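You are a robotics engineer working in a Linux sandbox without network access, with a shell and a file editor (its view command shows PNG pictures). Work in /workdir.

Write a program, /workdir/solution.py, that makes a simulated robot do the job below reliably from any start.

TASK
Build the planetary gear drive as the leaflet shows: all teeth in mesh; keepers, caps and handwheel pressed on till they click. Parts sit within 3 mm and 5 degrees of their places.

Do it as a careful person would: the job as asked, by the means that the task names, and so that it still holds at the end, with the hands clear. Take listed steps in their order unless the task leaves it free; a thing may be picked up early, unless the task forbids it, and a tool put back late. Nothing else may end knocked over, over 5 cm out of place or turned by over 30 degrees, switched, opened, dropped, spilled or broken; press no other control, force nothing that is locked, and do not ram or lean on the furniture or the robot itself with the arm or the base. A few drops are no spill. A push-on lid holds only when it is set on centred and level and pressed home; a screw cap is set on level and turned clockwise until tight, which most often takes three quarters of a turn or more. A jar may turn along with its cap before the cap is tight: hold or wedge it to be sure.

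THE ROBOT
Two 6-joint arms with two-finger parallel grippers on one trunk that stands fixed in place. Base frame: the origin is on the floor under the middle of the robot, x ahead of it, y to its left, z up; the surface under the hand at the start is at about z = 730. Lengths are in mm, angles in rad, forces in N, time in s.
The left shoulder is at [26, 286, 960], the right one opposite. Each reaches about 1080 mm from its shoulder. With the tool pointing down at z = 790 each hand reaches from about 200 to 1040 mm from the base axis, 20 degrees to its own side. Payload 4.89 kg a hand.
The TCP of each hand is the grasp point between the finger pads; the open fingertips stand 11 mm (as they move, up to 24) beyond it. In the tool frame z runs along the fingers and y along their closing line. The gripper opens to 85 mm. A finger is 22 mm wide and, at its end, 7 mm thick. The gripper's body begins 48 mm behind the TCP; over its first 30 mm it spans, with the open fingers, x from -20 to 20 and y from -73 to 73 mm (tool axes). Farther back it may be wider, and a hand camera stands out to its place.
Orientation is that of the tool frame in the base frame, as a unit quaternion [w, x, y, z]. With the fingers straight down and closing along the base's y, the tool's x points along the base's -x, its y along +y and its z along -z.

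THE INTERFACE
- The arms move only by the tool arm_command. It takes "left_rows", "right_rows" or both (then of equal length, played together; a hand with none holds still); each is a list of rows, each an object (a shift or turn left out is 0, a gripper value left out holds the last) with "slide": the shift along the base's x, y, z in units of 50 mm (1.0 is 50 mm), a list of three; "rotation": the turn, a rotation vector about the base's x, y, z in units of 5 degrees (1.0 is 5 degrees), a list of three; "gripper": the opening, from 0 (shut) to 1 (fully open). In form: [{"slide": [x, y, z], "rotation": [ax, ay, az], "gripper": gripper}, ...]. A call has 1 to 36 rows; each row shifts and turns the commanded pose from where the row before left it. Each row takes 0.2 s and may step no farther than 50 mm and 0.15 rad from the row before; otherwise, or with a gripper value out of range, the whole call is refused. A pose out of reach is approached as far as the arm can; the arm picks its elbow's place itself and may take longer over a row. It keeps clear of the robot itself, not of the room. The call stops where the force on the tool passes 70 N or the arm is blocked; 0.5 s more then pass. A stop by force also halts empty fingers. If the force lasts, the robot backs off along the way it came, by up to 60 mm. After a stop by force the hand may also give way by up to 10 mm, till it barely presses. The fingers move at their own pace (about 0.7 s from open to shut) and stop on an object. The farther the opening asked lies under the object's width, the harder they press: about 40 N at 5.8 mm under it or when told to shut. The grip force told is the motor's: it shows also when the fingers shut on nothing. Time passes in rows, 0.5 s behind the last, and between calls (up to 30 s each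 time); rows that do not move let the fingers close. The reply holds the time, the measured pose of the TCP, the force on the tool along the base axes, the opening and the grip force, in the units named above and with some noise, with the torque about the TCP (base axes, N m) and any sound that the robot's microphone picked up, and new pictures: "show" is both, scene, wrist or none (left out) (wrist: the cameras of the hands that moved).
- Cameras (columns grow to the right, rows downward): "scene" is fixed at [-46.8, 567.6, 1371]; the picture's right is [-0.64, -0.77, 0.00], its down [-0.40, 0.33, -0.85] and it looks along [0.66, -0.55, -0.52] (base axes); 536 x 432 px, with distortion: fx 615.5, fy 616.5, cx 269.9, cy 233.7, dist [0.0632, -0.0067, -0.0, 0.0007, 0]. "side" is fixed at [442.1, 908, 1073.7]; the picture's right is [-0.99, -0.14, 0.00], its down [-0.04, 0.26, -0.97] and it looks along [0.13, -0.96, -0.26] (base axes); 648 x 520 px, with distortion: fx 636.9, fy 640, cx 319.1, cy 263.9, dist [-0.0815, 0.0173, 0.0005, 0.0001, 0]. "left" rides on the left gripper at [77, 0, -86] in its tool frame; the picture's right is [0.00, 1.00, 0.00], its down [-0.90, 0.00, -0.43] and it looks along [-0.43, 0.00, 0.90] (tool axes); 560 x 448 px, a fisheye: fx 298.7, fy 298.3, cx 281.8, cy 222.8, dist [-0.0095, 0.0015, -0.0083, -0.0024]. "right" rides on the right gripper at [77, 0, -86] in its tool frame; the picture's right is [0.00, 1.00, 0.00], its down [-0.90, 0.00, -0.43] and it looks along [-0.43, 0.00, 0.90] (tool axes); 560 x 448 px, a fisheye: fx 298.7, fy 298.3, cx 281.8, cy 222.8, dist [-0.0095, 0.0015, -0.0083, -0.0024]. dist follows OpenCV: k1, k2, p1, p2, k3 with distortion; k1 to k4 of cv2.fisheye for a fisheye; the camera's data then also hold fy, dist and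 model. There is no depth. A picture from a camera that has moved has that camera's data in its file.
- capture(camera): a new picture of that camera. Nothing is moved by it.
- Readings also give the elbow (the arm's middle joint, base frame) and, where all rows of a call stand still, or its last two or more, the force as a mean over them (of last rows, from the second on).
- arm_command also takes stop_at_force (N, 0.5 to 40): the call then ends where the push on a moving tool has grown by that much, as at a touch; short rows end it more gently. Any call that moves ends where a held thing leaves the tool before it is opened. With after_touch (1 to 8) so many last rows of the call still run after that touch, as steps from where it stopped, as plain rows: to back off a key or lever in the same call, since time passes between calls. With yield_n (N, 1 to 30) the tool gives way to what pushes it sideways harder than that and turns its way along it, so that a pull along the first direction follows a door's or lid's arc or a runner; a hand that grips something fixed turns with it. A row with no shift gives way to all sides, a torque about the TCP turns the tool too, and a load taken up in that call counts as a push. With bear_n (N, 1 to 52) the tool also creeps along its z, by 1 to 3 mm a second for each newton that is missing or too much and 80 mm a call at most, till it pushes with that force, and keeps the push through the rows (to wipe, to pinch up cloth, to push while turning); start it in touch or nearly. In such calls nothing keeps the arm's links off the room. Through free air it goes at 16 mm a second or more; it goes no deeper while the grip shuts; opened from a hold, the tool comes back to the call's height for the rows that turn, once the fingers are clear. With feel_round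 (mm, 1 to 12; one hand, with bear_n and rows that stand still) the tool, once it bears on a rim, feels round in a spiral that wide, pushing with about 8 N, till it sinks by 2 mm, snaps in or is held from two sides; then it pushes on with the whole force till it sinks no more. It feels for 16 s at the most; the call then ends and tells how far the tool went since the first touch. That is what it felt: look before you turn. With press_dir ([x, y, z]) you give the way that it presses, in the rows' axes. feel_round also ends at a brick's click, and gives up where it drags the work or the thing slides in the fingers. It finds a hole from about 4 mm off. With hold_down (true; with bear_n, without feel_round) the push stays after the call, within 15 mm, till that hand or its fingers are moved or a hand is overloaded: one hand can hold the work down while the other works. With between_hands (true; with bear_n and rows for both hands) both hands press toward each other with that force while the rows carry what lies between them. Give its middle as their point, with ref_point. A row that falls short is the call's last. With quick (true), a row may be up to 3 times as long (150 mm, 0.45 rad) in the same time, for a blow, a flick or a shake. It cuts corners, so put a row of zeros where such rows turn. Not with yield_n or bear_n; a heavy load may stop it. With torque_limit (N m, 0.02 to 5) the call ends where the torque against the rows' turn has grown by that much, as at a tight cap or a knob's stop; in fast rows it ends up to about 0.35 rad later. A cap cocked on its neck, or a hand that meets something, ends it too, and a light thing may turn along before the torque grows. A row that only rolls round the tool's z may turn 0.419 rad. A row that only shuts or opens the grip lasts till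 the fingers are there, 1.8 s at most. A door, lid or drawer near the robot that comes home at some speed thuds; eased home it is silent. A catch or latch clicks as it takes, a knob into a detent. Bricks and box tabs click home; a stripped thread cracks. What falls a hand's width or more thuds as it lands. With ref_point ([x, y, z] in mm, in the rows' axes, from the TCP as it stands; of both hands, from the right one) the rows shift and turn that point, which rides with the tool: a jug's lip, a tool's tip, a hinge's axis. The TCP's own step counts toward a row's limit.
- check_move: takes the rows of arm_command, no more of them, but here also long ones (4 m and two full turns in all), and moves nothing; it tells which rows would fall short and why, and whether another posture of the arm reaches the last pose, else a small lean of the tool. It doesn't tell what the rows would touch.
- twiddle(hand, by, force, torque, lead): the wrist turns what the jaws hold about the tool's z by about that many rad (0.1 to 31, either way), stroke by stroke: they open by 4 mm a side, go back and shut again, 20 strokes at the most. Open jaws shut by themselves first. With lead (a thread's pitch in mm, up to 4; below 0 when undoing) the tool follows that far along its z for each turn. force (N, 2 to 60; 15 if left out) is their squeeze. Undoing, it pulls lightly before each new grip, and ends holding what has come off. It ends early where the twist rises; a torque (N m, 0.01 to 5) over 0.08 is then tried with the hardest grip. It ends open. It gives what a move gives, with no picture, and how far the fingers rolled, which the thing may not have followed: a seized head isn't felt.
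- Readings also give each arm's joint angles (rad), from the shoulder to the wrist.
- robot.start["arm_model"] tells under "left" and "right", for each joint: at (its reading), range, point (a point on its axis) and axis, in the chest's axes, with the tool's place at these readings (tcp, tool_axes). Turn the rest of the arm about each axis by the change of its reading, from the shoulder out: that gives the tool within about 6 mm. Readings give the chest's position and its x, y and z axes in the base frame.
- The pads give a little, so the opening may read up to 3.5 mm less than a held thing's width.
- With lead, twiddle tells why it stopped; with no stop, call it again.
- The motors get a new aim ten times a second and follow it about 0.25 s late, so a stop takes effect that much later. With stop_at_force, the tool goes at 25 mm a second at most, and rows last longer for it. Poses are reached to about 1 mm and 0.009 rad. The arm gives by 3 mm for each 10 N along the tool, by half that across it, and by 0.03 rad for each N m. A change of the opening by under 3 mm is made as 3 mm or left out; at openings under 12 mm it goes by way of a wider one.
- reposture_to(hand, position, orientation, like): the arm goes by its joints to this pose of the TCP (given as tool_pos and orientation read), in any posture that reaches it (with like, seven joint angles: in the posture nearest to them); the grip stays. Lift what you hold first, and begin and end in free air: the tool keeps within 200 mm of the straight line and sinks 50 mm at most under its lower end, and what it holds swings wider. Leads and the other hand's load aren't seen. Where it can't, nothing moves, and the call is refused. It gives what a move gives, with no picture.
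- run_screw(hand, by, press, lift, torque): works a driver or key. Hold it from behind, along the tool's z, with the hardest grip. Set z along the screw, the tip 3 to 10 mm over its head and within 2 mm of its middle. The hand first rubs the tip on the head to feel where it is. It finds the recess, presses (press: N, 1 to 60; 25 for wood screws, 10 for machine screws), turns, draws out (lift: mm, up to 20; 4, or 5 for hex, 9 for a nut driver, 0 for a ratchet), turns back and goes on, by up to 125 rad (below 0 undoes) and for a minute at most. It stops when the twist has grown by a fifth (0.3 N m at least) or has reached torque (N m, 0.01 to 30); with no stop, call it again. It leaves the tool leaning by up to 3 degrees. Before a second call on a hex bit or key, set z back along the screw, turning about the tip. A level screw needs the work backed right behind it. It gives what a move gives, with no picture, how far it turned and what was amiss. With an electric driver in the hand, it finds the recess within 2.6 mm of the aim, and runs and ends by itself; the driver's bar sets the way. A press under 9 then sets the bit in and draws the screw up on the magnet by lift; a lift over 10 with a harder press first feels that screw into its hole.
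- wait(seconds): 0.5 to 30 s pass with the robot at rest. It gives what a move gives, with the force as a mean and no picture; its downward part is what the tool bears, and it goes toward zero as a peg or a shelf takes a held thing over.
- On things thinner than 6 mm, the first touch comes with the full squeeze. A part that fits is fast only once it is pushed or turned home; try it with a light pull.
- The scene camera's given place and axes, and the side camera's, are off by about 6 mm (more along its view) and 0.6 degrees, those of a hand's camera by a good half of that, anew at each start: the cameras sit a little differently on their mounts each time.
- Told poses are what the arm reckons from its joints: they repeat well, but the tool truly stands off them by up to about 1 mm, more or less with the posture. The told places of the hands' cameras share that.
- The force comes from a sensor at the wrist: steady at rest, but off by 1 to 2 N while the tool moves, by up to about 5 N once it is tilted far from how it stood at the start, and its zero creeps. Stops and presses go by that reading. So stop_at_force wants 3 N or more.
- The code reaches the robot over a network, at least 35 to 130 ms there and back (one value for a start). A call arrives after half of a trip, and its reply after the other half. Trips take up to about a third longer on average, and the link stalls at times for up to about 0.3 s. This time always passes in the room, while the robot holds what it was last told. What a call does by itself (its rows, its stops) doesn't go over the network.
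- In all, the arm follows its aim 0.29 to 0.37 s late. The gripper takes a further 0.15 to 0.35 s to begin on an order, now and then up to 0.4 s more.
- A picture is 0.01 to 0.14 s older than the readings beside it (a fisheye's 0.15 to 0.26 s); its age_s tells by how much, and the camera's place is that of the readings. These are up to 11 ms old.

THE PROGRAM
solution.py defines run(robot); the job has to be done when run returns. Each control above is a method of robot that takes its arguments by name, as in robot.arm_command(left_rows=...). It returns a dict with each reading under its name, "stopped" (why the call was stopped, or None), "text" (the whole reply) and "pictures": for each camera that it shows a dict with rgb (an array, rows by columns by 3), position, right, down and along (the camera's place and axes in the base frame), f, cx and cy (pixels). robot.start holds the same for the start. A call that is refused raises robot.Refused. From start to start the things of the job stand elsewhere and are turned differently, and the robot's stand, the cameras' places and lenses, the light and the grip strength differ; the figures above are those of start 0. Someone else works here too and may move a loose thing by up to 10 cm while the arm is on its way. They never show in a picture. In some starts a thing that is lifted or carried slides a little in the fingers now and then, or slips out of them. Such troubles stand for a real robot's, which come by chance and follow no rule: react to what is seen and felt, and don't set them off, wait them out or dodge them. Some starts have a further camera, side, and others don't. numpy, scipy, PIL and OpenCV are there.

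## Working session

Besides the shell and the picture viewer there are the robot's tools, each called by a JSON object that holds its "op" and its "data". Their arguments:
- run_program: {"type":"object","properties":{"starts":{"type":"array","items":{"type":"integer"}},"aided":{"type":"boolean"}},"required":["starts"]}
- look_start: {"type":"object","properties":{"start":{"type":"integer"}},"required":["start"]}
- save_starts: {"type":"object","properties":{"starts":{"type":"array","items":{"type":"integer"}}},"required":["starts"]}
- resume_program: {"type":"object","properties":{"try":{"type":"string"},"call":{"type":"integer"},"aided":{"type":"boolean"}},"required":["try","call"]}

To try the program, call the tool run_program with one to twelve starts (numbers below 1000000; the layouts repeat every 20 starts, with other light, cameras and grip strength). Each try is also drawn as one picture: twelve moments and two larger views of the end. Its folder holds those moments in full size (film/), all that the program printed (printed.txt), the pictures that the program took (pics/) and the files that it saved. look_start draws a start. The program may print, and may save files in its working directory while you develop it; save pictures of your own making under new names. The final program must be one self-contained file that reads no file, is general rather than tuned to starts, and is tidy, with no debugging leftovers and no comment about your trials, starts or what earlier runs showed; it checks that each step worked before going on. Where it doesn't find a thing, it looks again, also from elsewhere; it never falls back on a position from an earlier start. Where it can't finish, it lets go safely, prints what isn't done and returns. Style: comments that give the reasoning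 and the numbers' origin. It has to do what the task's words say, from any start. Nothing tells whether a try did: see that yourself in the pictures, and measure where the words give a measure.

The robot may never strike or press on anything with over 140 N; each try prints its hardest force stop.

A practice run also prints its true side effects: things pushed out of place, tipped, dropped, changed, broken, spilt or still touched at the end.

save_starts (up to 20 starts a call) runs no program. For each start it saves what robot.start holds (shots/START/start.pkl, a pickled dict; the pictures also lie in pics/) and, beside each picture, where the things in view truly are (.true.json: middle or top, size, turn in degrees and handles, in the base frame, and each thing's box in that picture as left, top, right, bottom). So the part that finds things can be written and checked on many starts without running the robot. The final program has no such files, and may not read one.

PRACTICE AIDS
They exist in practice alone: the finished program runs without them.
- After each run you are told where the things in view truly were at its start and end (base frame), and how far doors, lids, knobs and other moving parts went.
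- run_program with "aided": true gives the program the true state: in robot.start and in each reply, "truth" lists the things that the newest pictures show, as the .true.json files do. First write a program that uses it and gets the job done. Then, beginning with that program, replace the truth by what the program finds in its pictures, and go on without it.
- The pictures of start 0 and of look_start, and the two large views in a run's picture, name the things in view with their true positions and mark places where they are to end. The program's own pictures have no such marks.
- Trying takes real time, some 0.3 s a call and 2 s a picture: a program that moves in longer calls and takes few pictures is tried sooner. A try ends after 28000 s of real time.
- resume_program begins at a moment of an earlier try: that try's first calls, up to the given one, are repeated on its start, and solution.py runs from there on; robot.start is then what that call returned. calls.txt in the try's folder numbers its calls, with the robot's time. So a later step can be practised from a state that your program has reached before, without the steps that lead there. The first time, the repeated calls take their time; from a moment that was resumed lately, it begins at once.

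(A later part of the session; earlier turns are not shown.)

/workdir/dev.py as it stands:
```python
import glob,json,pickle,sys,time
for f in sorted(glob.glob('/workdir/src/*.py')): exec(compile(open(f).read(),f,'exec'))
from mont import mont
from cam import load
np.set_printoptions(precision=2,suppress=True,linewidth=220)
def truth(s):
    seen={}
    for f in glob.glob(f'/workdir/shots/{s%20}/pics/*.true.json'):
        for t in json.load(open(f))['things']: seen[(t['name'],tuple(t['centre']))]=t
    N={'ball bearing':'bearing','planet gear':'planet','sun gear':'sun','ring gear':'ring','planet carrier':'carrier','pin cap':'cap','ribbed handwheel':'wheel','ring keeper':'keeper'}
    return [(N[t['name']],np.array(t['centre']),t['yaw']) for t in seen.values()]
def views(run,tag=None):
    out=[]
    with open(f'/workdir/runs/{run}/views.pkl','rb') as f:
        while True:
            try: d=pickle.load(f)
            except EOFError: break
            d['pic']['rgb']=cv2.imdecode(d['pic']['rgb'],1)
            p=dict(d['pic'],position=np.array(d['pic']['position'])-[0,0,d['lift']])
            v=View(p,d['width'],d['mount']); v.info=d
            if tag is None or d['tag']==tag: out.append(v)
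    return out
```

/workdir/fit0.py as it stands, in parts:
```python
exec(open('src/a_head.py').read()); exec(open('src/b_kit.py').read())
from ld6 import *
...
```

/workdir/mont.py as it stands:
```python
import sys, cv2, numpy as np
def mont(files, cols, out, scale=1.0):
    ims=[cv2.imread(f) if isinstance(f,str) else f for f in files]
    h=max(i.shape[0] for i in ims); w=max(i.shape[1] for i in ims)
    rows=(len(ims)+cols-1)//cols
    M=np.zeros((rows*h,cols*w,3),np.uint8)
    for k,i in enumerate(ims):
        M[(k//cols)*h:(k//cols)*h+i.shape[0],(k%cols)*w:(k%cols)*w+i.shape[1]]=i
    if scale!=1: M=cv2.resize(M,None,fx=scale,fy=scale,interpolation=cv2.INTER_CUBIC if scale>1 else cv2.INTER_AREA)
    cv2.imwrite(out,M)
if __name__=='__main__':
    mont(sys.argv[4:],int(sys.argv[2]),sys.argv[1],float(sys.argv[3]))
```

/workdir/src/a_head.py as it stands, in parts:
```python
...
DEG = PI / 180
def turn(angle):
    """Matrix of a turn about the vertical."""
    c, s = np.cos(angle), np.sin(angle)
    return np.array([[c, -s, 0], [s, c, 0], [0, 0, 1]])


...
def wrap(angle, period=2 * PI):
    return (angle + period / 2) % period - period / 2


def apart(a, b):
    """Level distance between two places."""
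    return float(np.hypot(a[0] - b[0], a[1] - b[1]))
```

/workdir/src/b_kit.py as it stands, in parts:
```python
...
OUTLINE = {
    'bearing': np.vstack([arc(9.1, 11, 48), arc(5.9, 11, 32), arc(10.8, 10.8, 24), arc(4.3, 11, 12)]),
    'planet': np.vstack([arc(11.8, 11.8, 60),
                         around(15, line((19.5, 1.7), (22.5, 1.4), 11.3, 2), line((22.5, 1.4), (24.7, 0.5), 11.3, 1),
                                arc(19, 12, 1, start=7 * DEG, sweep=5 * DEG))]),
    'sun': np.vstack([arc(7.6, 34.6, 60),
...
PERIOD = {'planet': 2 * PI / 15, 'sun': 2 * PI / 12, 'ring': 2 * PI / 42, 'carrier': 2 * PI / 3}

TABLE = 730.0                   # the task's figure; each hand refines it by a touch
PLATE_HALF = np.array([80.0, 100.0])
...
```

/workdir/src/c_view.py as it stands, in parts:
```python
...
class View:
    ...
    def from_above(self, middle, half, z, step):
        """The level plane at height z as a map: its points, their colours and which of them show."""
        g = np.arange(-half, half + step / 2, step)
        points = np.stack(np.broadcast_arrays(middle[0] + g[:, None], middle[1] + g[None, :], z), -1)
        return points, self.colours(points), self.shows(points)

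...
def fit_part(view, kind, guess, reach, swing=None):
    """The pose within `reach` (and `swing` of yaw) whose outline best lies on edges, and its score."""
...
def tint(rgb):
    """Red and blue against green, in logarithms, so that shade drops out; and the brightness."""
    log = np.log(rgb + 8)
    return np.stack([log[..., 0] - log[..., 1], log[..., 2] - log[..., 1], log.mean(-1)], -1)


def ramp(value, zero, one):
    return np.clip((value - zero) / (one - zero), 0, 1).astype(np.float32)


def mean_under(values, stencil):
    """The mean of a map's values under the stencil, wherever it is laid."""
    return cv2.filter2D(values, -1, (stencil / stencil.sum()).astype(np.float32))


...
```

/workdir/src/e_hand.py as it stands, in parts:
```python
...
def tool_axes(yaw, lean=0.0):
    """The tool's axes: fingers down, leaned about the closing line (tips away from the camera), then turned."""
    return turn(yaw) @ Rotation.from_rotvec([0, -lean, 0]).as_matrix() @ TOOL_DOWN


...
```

View /workdir/v/a.png

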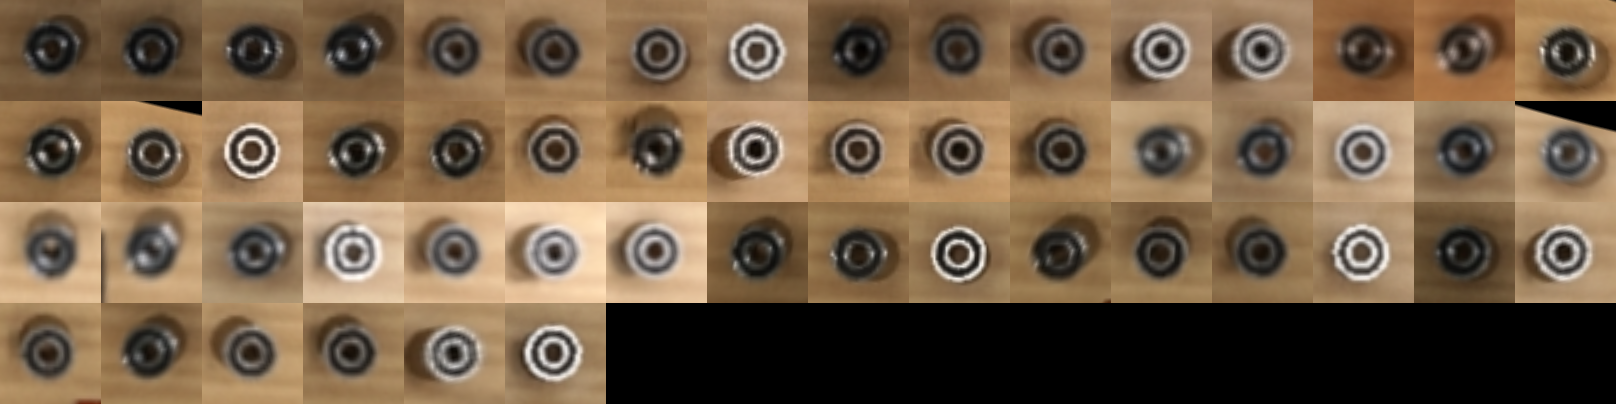

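```bash
cd /workdir; python3 - <<'EOF'
s=open('src/b_kit.py').read()
s=s.replace("TABLE = 730.0 ","""HEIGHT = {'bearing': 11, 'planet': 12, 'sun': 35, 'ring': 12, 'keeper': 21, 'carrier': 11, 'cap': 13, 'wheel': 16}
RADIUS = {'bearing': 11, 'planet': 25, 'sun': 20.6, 'ring': 75, 'keeper': 13, 'carrier': 49.7, 'cap': 8, 'wheel': 21.6}
TABLE = 730.0 """)
open('src/b_kit.py','w').write(s)
EOF
cat > src/d_find.py <<'EOF'
# ---------------------------------------------------------------------------------------------
# Finding loose parts
# ---------------------------------------------------------------------------------------------

def off_plate(points, plate):
    """How far points lie outside the plate's rectangle (below 0 inside)."""
    return (np.abs(((points - plate[:3]) @ turn(plate[3]))[..., :2]) - PLATE_HALF).max(-1)


def along_sight(view, point, z):
    """Where the line of sight through a point meets the height z."""
    return view.at + (point - view.at) * (z - view.at[2]) / (point[2] - view.at[2])


class Ground:
    """A picture as a map of the table, its colours taken against the wood nearby.

    That takes out the lamp's glare, the shadows and the camera's colour cast.
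    """
    STEP = 1.5

    def __init__(self, view, plate):
        self.view, self.plate = view, plate
        height = view.at[2] - TABLE
        middle = view.at + 0.3 * height * np.r_[-view.tool_axes[:2, 0], 0]
        self.points, rgb, self.shown = view.from_above(middle, 0.9 * height, TABLE + 12, self.STEP)
        self.on_plate = off_plate(along_sight(view, self.points.T, plate[2]).T if False else self.points, plate) < 5
        colour = tint(rgb)
        woody = self.shown & ~self.on_plate & (colour[..., 0] - colour[..., 1] > 0.25)
        usual = np.median(rgb[woody], axis=0) if woody.any() else np.array([180.0, 145, 100])
        # A window of 80 mm is wider than any part's face, so its median is wood.
        wood = cv2.medianBlur(np.where(woody[..., None], rgb, usual).astype(np.uint8), 53).astype(np.float32)
        red, blue, light = np.moveaxis(tint(cv2.GaussianBlur(rgb, (0, 0), 0.6)) - tint(wood), -1, 0)
        # The ramps begin below the least that each part showed in glare, and end near its usual value.
        grey = ramp(blue - red, 0.12, 0.25) * ramp(red, -0.55, -0.35) * ramp(blue, 0.7, 0.5) * ramp(red, 0.15, 0.05)
        warm = ramp(-blue, 0.1, 0.3)
        self.likeness = {
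            'bearing': grey,
            'keeper': grey * ramp(light, -0.1, 0.1),
            'carrier': grey * ramp(light, -0.7, -0.4),
            'planet': warm * ramp(red + 0.08 * blue, -0.02, 0.04),
            'sun': ramp(-blue, 0.25, 0.5) * ramp(red + 0.08 * blue, 0.04, -0.02),
            'ring': ramp(blue, 0.45, 0.7) * ramp(red, -0.3, -0.1),
            'cap': ramp(-red, 0.3, 0.5) * ramp(blue, -0.05, 0.1) * ramp(blue, 0.8, 0.55),
            'wheel': ramp(red, 0.25, 0.45) * ramp(blue, -0.1, 0.05),
        }
        self.wood = ramp(np.hypot(red, blue), 0.22, 0.14) * ramp(light, -1.3, -1.0)

    def stencils(self, kind):
        """For each yaw worth trying: where the part's colour is, and the band round it where it isn't."""
        g = np.arange(-(RADIUS[kind] + 12) // self.STEP, (RADIUS[kind] + 12) // self.STEP + 1.5) * self.STEP
        g = g - g.mean()
        x, y = np.meshgrid(g, g, indexing='ij')
        r = np.hypot(x, y)
        if kind == 'carrier':
            for yaw in np.arange(0, 120, 8) * DEG:
                side = np.abs(r * np.sin(wrap(np.arctan2(y, x) - yaw, PERIOD[kind])))
                yield yaw, (side < 6) & (r > 10) & (r < 47), (side > 12) & (side < 22) & (r < 55)
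        else:
            hole, rim = {'bearing': (5, 10), 'planet': (13, 20), 'sun': (0, 15), 'ring': (66, 74)}.get(kind, (0, RADIUS[kind] - 1))
            band = (r > RADIUS[kind] + 3) & (r < RADIUS[kind] + 11)
            yield 0.0, (r >= hole) & (r < rim), band | ((r < hole - 11) & (r > hole - 21))

    def blobs(self, kind, least=0.45):
        """Places where a patch of the part's colour and size lies on the table or the plate."""
        like = self.likeness[kind] * self.shown
        floor = np.where(self.shown, np.maximum(self.wood, self.on_plate), 0.5).astype(np.float32)
        score, yaws = np.zeros(like.shape), np.zeros(like.shape)
        for yaw, face, band in self.stencils(kind):
            seen = np.maximum(mean_under(self.shown.astype(np.float32), face), 0.6)
            # Prints on the leaflet have no wood round them.
            match = (mean_under(like, face) / seen - mean_under(like, band)) * ramp(mean_under(floor, band), 0.2, 0.45)
            yaws[match > score] = yaw
            score = np.maximum(score, match)
        found = []
        while score.max() > least and len(found) < 12:
            k = np.unravel_index(score.argmax(), score.shape)
            top = along_sight(self.view, self.points[k], TABLE + (12 if kind == 'sun' else HEIGHT[kind]))
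            found.append((np.array([top[0], top[1], TABLE, yaws[k]]), float(score[k])))
            score[np.linalg.norm(self.points - self.points[k], axis=-1) < 1.5 * RADIUS[kind]] = 0
        return found


EOF
sed -i 's/off_plate(along_sight(view, self.points.T, plate\[2\]).T if False else self.points, plate)/off_plate(self.points, plate)/' src/d_find.py
cat > t_det.py <<'EOF'
from dev import *
from collections import defaultdict
TP=defaultdict(list); FP=defaultdict(list); miss=defaultdict(int); t0=time.time(); nv=0
for run in sys.argv[1:]:
    s=int(run.split('start')[1]); T=truth(s); cnt=np.zeros(len(T))
    for v in views(run,'survey')[:12]:
        plate=v.info['plate']; G=Ground(v,plate); nv+=1
        for kind in OUTLINE:
            for p,c in G.blobs(kind):
                q,e=fit_part(v,kind,p,3,8*DEG if kind=='carrier' else None)
                d=[apart(q,t[1]) if t[0]==kind else 999 for t in T]; k=np.argmin(d)
                if d[k]<(15 if kind=='carrier' else 5): TP[kind].append((c,e,d[k])); cnt[k]+=1
                else:
                    d=[apart(q,t[1]) for t in T]; k=np.argmin(d)
                    FP[kind].append((round(c,2),round(e,2),T[k][0] if d[k]<40 else (q-plate)[:2].round().tolist()))
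    print(s,cnt.astype(int))
print((time.time()-t0)/nv)
for k in OUTLINE:
    a=np.array(TP[k]); print(k,len(a),'c',np.percentile(a[:,0],[0,10,50]),'e',np.percentile(a[:,1],[0,10,50]),'d',np.percentile(a[:,2],[50,100]))
    print('    FP',len(FP[k]),sorted(FP[k],key=lambda t:-t[0]*t[1])[:7])
EOF
python3 t_det.py 007_start{2,6,8,15}
```

```text
2 [3 3 5 7 5 6 5 2 4 4 4 8 4 4 6 3]
6 [6 4 3 6 2 3 4 4 4 6 6 4 4 3 4 4]
8 [3 3 4 4 4 2 6 4 3 6 3 3 4 5 7 4]
15 [6 4 4 4 4 4 6 4 4 4 3 4 3 5 5 6]
1.0582247922817867
bearing 69 c [0.55 0.9  1.  ] e [0.4  0.48 0.62] d [0.66 2.44]
    FP 447 [(0.98, 0.59, [-66.0, -186.0]), (0.77, 0.73, [-67.0, -187.0]), (0.89, 0.62, 'carrier'), (0.83, 0.63, [123.0, 54.0]), (0.82, 0.63, 'carrier'), (0.89, 0.58, [118.0, -270.0]), (0.84, 0.61, [123.0, 55.0])]
planet 51 c [0.57 0.64 0.99] e [0.26 0.47 0.61] d [0.96 4.69]
    FP 4 [(0.92, 0.32, 'planet'), (0.7, 0.35, 'planet'), (0.92, 0.24, 'planet'), (0.52, 0.25, 'sun')]
sun 14 c [0.72 0.81 0.95] e [0.38 0.41 0.52] d [0.64 1.06]
    FP 0 []
ring 15 c [0.7  0.78 0.99] e [0.47 0.5  0.57] d [0.48 1.26]
    FP 1 [(0.45, 0.46, 'ring')]
keeper 39 c [0.47 0.92 1.  ] e [0.69 0.75 0.78] d [0.66 2.97]
    FP 258 [(0.82, 0.53, [221.0, -72.0]), (0.73, 0.49, 'carrier'), (0.84, 0.41, [230.0, -191.0]), (0.77, 0.43, [230.0, 195.0]), (0.87, 0.38, [229.0, -201.0]), (0.6, 0.54, [-66.0, -194.0]), (0.78, 0.41, 'carrier')]
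carrier 20 c [0.65 0.74 0.92] e [0.33 0.67 0.77] d [ 9.72 11.25]
    FP 149 [(0.8, 0.45, [230.0, 201.0]), (0.84, 0.4, [231.0, -70.0]), (0.78, 0.42, [228.0, 140.0]), (0.72, 0.45, [229.0, 138.0]), (0.78, 0.4, [230.0, 201.0]), (0.83, 0.37, [231.0, -79.0]), (0.71, 0.41, [230.0, 195.0])]
cap 50 c [0.55 0.95 1.  ] e [0.57 0.61 0.65] d [0.71 1.54]
    FP 6 [(0.88, 0.69, 'cap'), (0.69, 0.7, 'cap'), (0.67, 0.68, 'cap'), (0.52, 0.36, [250.0, 170.0]), (0.5, 0.33, [251.0, 132.0]), (0.54, 0.27, [253.0, 175.0])]
wheel 17 c [0.52 0.92 0.98] e [0.53 0.54 0.62] d [0.88 1.58]
    FP 4 [(0.78, 0.62, [275.0, 166.0]), (0.46, 0.64, [274.0, 167.0]), (0.51, 0.42, 'wheel'), (0.51, 0.41, 'wheel')]
```

```bash
cd /workdir && ls && cat src/a_head.py src/b_kit.py src/c_view.py
```

```text
build.py
cal0.pkl
cal0.py
cam.py
dev.py
devhooks.py
fit0.py
ld6.py
mont.py
pics
plates.pkl
runs
shots
solution.py
src
start0
t_det.py
t_survey.py
v
"""Builds the planetary gear drive with two arms and their hand cameras.

The leaflet's order: four bearings, three planets, the sun, the ring, two keepers, the carrier,
three caps, the handwheel.

Each hand first calibrates its camera on the base plate and surveys its side of the table. Every
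part is then measured from close by, gripped, measured again in the fingers together with the
plate, set on by feel and checked in a new picture. A step that fails is begun again.

Lengths are in mm and angles in rad. A pose is (x, y, z of the underside, yaw) in the base frame.
"""
import cv2
import numpy as np
from scipy.optimize import least_squares
from scipy.spatial.transform import Rotation

PI = np.pi
DEG = PI / 180


def turn(angle):
    """Matrix of a turn about the vertical."""
    c, s = np.cos(angle), np.sin(angle)
    return np.array([[c, -s, 0], [s, c, 0], [0, 0, 1]])


def heading(angle):
    return np.array([np.cos(angle), np.sin(angle), 0.0])


def wrap(angle, period=2 * PI):
    return (angle + period / 2) % period - period / 2


def apart(a, b):
    """Level distance between two places."""
    return float(np.hypot(a[0] - b[0], a[1] - b[1]))


# ---------------------------------------------------------------------------------------------
# The kit. Its sizes were measured in calibrated close-up pictures of the parts.
# An outline is an array of edge points: x, y, z and the level normal nx, ny, in the part's frame.
# ---------------------------------------------------------------------------------------------

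def arc(radius, z, count, centre=(0, 0), start=0.0, sweep=2 * PI):
    a = start + sweep * (np.arange(count) + 0.5) / count
    return np.c_[centre[0] + radius * np.cos(a), centre[1] + radius * np.sin(a),
                 np.full(count, float(z)), np.cos(a), np.sin(a)]


def line(a, b, z, count):
    """Points from a to b; the normal points to the right of that way."""
    a, b = np.array(a, float), np.array(b, float)
    t = (np.arange(count)[:, None] + 0.5) / count
    normal = np.array([b[1] - a[1], a[0] - b[0]]) / np.linalg.norm(b - a)
    return np.c_[a + t * (b - a), np.full(count, float(z)), np.tile(normal, (count, 1))]


def around(count, *pieces):
    """The pieces and their mirror images, repeated all round."""
    half = np.vstack(pieces)
    both = np.vstack([half, half * [1, -1, 1, 1, -1]])
    turns = [turn(2 * PI * k / count)[:2, :2].T for k in range(count)]
    return np.vstack([np.c_[both[:, :2] @ m, both[:, 2], both[:, 3:] @ m] for m in turns])


OUTLINE = {
    'bearing': np.vstack([arc(9.1, 11, 48), arc(5.9, 11, 32), arc(10.8, 10.8, 24), arc(4.3, 11, 12)]),
    'planet': np.vstack([arc(11.8, 11.8, 60),
                         around(15, line((19.5, 1.7), (22.5, 1.4), 11.3, 2), line((22.5, 1.4), (24.7, 0.5), 11.3, 1),
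                                arc(19, 12, 1, start=7 * DEG, sweep=5 * DEG))]),
    'sun': np.vstack([arc(7.6, 34.6, 60),
                      around(12, line((15, 1.6), (18, 1.4), 11.3, 2), line((18, 1.4), (20.3, 0.5), 11.3, 1),
                             arc(14.3, 12.5, 1, start=9 * DEG, sweep=6 * DEG))]),
    'ring': np.vstack([arc(74.8, 11.8, 168),
                       around(42, line((61, 0.5), (66, 2.2), 11.5, 2), arc(66.7, 12, 1, start=3 * DEG, sweep=DEG))]),
    'keeper': arc(12.7, 20.7, 64),
    'carrier': np.vstack([arc(8.8, 11, 30),
                          around(3, line((13.5, 7.5), (34, 7.5), 11, 10), arc(14.4, 11, 3, start=35 * DEG, sweep=25 * DEG),
                                 arc(9.2, 11, 9, (40.5, 0), sweep=120 * DEG), arc(4.4, 11, 7, (40.5, 0), sweep=PI))]),
    'cap': arc(7.7, 12.7, 48),
    'wheel': arc(21.0, 15.8, 96),
}
PERIOD = {'planet': 2 * PI / 15, 'sun': 2 * PI / 12, 'ring': 2 * PI / 42, 'carrier': 2 * PI / 3}


HEIGHT = {'bearing': 11, 'planet': 12, 'sun': 35, 'ring': 12, 'keeper': 21, 'carrier': 11, 'cap': 13, 'wheel': 16}
RADIUS = {'bearing': 11, 'planet': 25, 'sun': 20.6, 'ring': 75, 'keeper': 13, 'carrier': 49.7, 'cap': 8, 'wheel': 21.6}
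TABLE = 730.0                   # the task's figure; each hand refines it by a touch
PLATE_HALF = np.array([80.0, 100.0])
PLATE_THICK = 8.0
PLATE_EDGE = np.vstack([line((80, -68), (80, 68), 0, 68), line((-80, 68), (-80, -68), 0, 68),
                        line((48, 100), (-48, 100), 0, 48), line((-48, -100), (48, -100), 0, 48)])
LABEL = np.array([-68.0, 75.0, 0.0])    # the white lettering, which tells the plate's two ends apart


# ---------------------------------------------------------------------------------------------
# Pictures
# ---------------------------------------------------------------------------------------------

TOOL_DOWN = np.diag([-1.0, 1.0, -1.0])
CAMERA_AT = np.array([77.0, 0.0, -86.0])        # in the tool frame, from the task
CAMERA_AXES = np.array([[0, 1, 0], [-0.9026, 0, -0.4305], [-0.4305, 0, 0.9026]])
FIELD = 1.02                    # the fisheye's picture is black beyond this angle
FINGER_HALF = 11.0              # half a finger's width


def tip_reach(opening):
    """How far the fingertips stand beyond the TCP (felt on the table at six openings)."""
    return float(np.interp(opening, [0, 12.5, 25, 42, 59, 72, 85], [24.2, 24.5, 24.1, 22.5, 19.1, 15.6, 11]))


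class View:
    """A hand camera's picture. `mount` corrects the camera's told place: a shift and a turn."""

    def __init__(self, picture, opening, mount=np.zeros(6)):
        self.rgb = np.ascontiguousarray(picture['rgb'])
        self.opening = opening
        self.focal = np.array([picture['f'], picture['fy']])
        self.centre = np.array([picture['cx'], picture['cy']])
        self.lens = np.r_[np.array(picture['dist'], float)[::-1], 1.0]
        u, _, vt = np.linalg.svd(np.array([picture[k] for k in ('right', 'down', 'along')], float))
        self.told_axes = u @ vt
        self.told_at = np.array(picture['position'], float)
        # The camera's place is read more finely than the tool's, so the hand's pose comes from it.
        self.tool_axes = self.told_axes.T @ CAMERA_AXES
        self.tcp = self.told_at - self.tool_axes @ CAMERA_AT
        self.set_mount(mount)
        self.tensors = {}

    def set_mount(self, mount):
        self.at = self.told_at + self.told_axes.T @ mount[:3]
        self.axes = Rotation.from_rotvec(mount[3:]).as_matrix() @ self.told_axes

    def project(self, points):
        c = (points - self.at) @ self.axes.T
        r = np.hypot(c[..., 0], c[..., 1]) + 1e-9
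        angle = np.minimum(np.arctan2(r, c[..., 2]), 1.3)
        bent = angle * np.polyval(self.lens, angle * angle)
        return self.centre + self.focal * c[..., :2] * (bent / r)[..., None]

    def shows(self, points):
        """Which points lie in the picture and not behind the gripper."""
        uv = self.project(points)
        height, width = self.rgb.shape[:2]
        inside = ((uv > 3) & (uv < [width - 4, height - 4])).all(-1)
        inside &= np.linalg.norm((uv - self.centre) / self.focal, axis=-1) < FIELD
        # A line of sight is lost if it crosses the fingers' slab above their tips and outside the gap.
        ray = (points - self.told_at) @ self.tool_axes
        across = np.maximum(-ray[..., 0], 1e-6)
        slab = FINGER_HALF + 2.5
        to_tips = (tip_reach(self.opening) + 2.5 - CAMERA_AT[2]) / np.maximum(ray[..., 2], 1e-6)
        enters = (CAMERA_AT[0] - slab) / across
        leaves = np.minimum(np.minimum((CAMERA_AT[0] + slab) / across, to_tips), 1)
        finger = (enters < leaves) & (np.abs(ray[..., 1]) * leaves > self.opening / 2 - 2)
        body = (enters < 1) & (CAMERA_AT[2] + enters * ray[..., 2] < -35)
        return inside & ~finger & ~body

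    def colours(self, points):
        uv = self.project(points).astype(np.float32)
        flat = uv.reshape(-1, uv.shape[-2], 2)
        return cv2.remap(self.rgb, flat, None, cv2.INTER_LINEAR).reshape(points.shape).astype(np.float32)

    def from_above(self, middle, half, z, step):
        """The level plane at height z as a map: its points, their colours and which of them show."""
        g = np.arange(-half, half + step / 2, step)
        points = np.stack(np.broadcast_arrays(middle[0] + g[:, None], middle[1] + g[None, :], z), -1)
        return points, self.colours(points), self.shows(points)

    def tensor(self, blur):
        """Structure tensor of the colours at twice the resolution: edges of any colour count."""
        if blur not in self.tensors:
            big = cv2.resize(self.rgb.astype(np.float32), None, fx=2, fy=2, interpolation=cv2.INTER_CUBIC)
            big = cv2.GaussianBlur(big, (0, 0), 2 * blur)
            gx, gy = cv2.Sobel(big, -1, 1, 0) / 4, cv2.Sobel(big, -1, 0, 1) / 4
            mean = np.full((1, 3), 1 / 3)
            self.tensors[blur] = np.dstack([cv2.transform(m, mean) for m in (gx * gx, gx * gy, gy * gy)])
        return self.tensors[blur]


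def put(points, pose):
    """Points of a part's frame in the base frame."""
    return np.asarray(points, float) @ turn(pose[3]).T + pose[:3]


def edge_support(view, outline, poses, blur, soft):
    """For each pose and outline point, from 0 to 1: is there an edge, running the right way?"""
    c, s = np.cos(poses[:, 3:]), np.sin(poses[:, 3:])
    x, y, z, nx, ny = outline.T
    points = np.stack([poses[:, :1] + c * x - s * y, poses[:, 1:2] + s * x + c * y, poses[:, 2:3] + z], -1)
    along = np.stack([-s * nx - c * ny, c * nx - s * ny, np.zeros(points.shape[:2])], -1)
    uv = view.project(points)
    t = view.project(points + 0.1 * along) - uv
    t /= np.linalg.norm(t, axis=-1, keepdims=True) + 1e-12
    j = cv2.remap(view.tensor(blur), (2 * uv + 0.5).astype(np.float32), None, cv2.INTER_LINEAR)
    lengthwise = j[..., 0] * t[..., 0] ** 2 + 2 * j[..., 1] * t[..., 0] * t[..., 1] + j[..., 2] * t[..., 1] ** 2
    crosswise = j[..., 0] + j[..., 2] - lengthwise
    edge = np.maximum(np.sqrt(np.maximum(crosswise, 0)) - np.sqrt(np.maximum(lengthwise, 0)), 0)
    return edge / (edge + soft)     # saturates, so that a few glints can't outweigh a whole outline


def fit_part(view, kind, guess, reach, swing=None):
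    """The pose within `reach` (and `swing` of yaw) whose outline best lies on edges, and its score."""
    pose = np.array(guess, float)
    outline = OUTLINE[kind]
    outline = outline[view.shows(put(outline[:, :3], pose))]
    if len(outline) < 0.25 * len(OUTLINE[kind]):
        return pose, 0.0
    radius = np.hypot(outline[:, 0], outline[:, 1]).max()
    if swing is None:
        swing = PERIOD.get(kind, 0) / 2
    pixel = np.linalg.norm(pose[:3] - view.at) / view.focal[0]

    def best(points, step, shifts, turns, blur, soft):
        g = np.arange(-shifts, shifts + 1) * step
        grid = np.array([(a, b, 0, 0) for a in g for b in g])
        batches = [pose + grid + [0, 0, 0, k * step / radius] for k in range(-turns, turns + 1)]
        scores = [edge_support(view, points, batch, blur, soft).mean(1) for batch in batches]
        return np.vstack(batches)[np.argmax(np.concatenate(scores))]

    step = max(1.5 * pixel, 0.7)
    sparse = outline[np.random.default_rng(0).permutation(len(outline))[:130]]
    pose = best(sparse, step, int(np.ceil(reach / step)), int(np.ceil(swing * radius / step)), 1.0, 8)
    for fine in (step / 2, step / 3, step / 4, 0.1, 0.05):
        pose = best(outline, fine, 1, int(swing > 0), 0.7, 20)
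    return pose, float(edge_support(view, outline, pose[None], 0.7, 8).mean())


def tint(rgb):
    """Red and blue against green, in logarithms, so that shade drops out; and the brightness."""
    log = np.log(rgb + 8)
    return np.stack([log[..., 0] - log[..., 1], log[..., 2] - log[..., 1], log.mean(-1)], -1)


def ramp(value, zero, one):
    return np.clip((value - zero) / (one - zero), 0, 1).astype(np.float32)


def mean_under(values, stencil):
    """The mean of a map's values under the stencil, wherever it is laid."""
    return cv2.filter2D(values, -1, (stencil / stencil.sum()).astype(np.float32))


def plate_edges(view, plate, reach):
    """The plate's upper edges in a picture: model points, where each is seen, and its normal there."""
    points = put(PLATE_EDGE[:, :3], plate)
    normals = np.c_[PLATE_EDGE[:, 3:], np.zeros(len(points))] @ turn(plate[3]).T
    uv = view.project(points)
    t = view.project(points + 0.1 * np.cross([0, 0, 1], normals)) - uv
    n = np.c_[t[:, 1], -t[:, 0]] / (np.linalg.norm(t, axis=1, keepdims=True) + 1e-12)
    n *= np.sign(((view.project(points + 0.1 * normals) - uv) * n).sum(1))[:, None]
    offsets = np.arange(-reach - 1, reach + 1.01, 0.25)
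    # Red shows the step from plate to wood best, also where the plate glares.
    red = cv2.GaussianBlur(view.rgb[..., 0].astype(np.float32), (0, 0), 0.7)
    profile = cv2.remap(red, (uv[:, None] + offsets[:, None] * n[:, None]).astype(np.float32), None, cv2.INTER_CUBIC)
    rise = profile[:, 8:] - profile[:, :-8]
    k = rise[:, 1:-1].argmax(1) + 1
    before, peak, after = (rise[np.arange(len(k)), k + d] for d in (-1, 0, 1))
    offset = offsets[4:-4][k] + 0.25 * np.clip((before - after) / (2 * (before - 2 * peak + after) - 1e-6), -1, 1)
    # On a side that faces the camera the step is at the plate's foot, so such sides are left out.
    good = (peak > 15) & view.shows(points) & (((points - view.at) * normals).sum(1) > 0)
    return PLATE_EDGE[good, :3], (uv + offset[:, None] * n)[good], n[good]


def edge_errors(view, plate, edges):
    model, seen, normal = edges
    return ((view.project(put(model, plate)) - seen) * normal).sum(1)


def find_plate(view):
    """The plate's rough pose: a grey rectangle of its size with wood all round. None if there is none."""
    step = 4.0
    top = TABLE + PLATE_THICK
    points, rgb, shown = view.from_above(view.at + [150, 0, 0], 520, top, step)
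    usual = np.median(rgb[shown & (np.linalg.norm(points - view.at, axis=-1) < 1.4 * (view.at[2] - top))], axis=0)
    warmth = (rgb[..., 0] - rgb[..., 2]) / max(usual[0] - usual[2], 20)
    wood = np.where(shown, ramp(warmth, 0.3, 0.6), 0.5).astype(np.float32)
    grey = np.where(shown, ramp(np.abs(warmth), 0.6, 0.3) * ramp(rgb[..., 0] / usual[0], 0.9, 0.6), 0.5).astype(np.float32)
    g = np.arange(-36, 37) * step
    grid = np.stack(np.broadcast_arrays(g[:, None], g[None, :]), -1)
    found = (0, None)
    for yaw in np.arange(-90, 90, 3) * DEG:
        outside = (np.abs(grid @ turn(yaw)[:2, :2]) - PLATE_HALF).max(-1)
        inner, frame = (outside < 0) & (outside > -40), (outside > 0) & (outside < 20)
        score = mean_under(grey, inner) + mean_under(wood, frame) - 1
        k = np.unravel_index(score.argmax(), score.shape)
        if score[k] > found[0]:
            found = (score[k], np.r_[points[k], yaw])
    print('plate score', found[0])  #DEV
    return found[1] if found[0] > 0.55 else None
```

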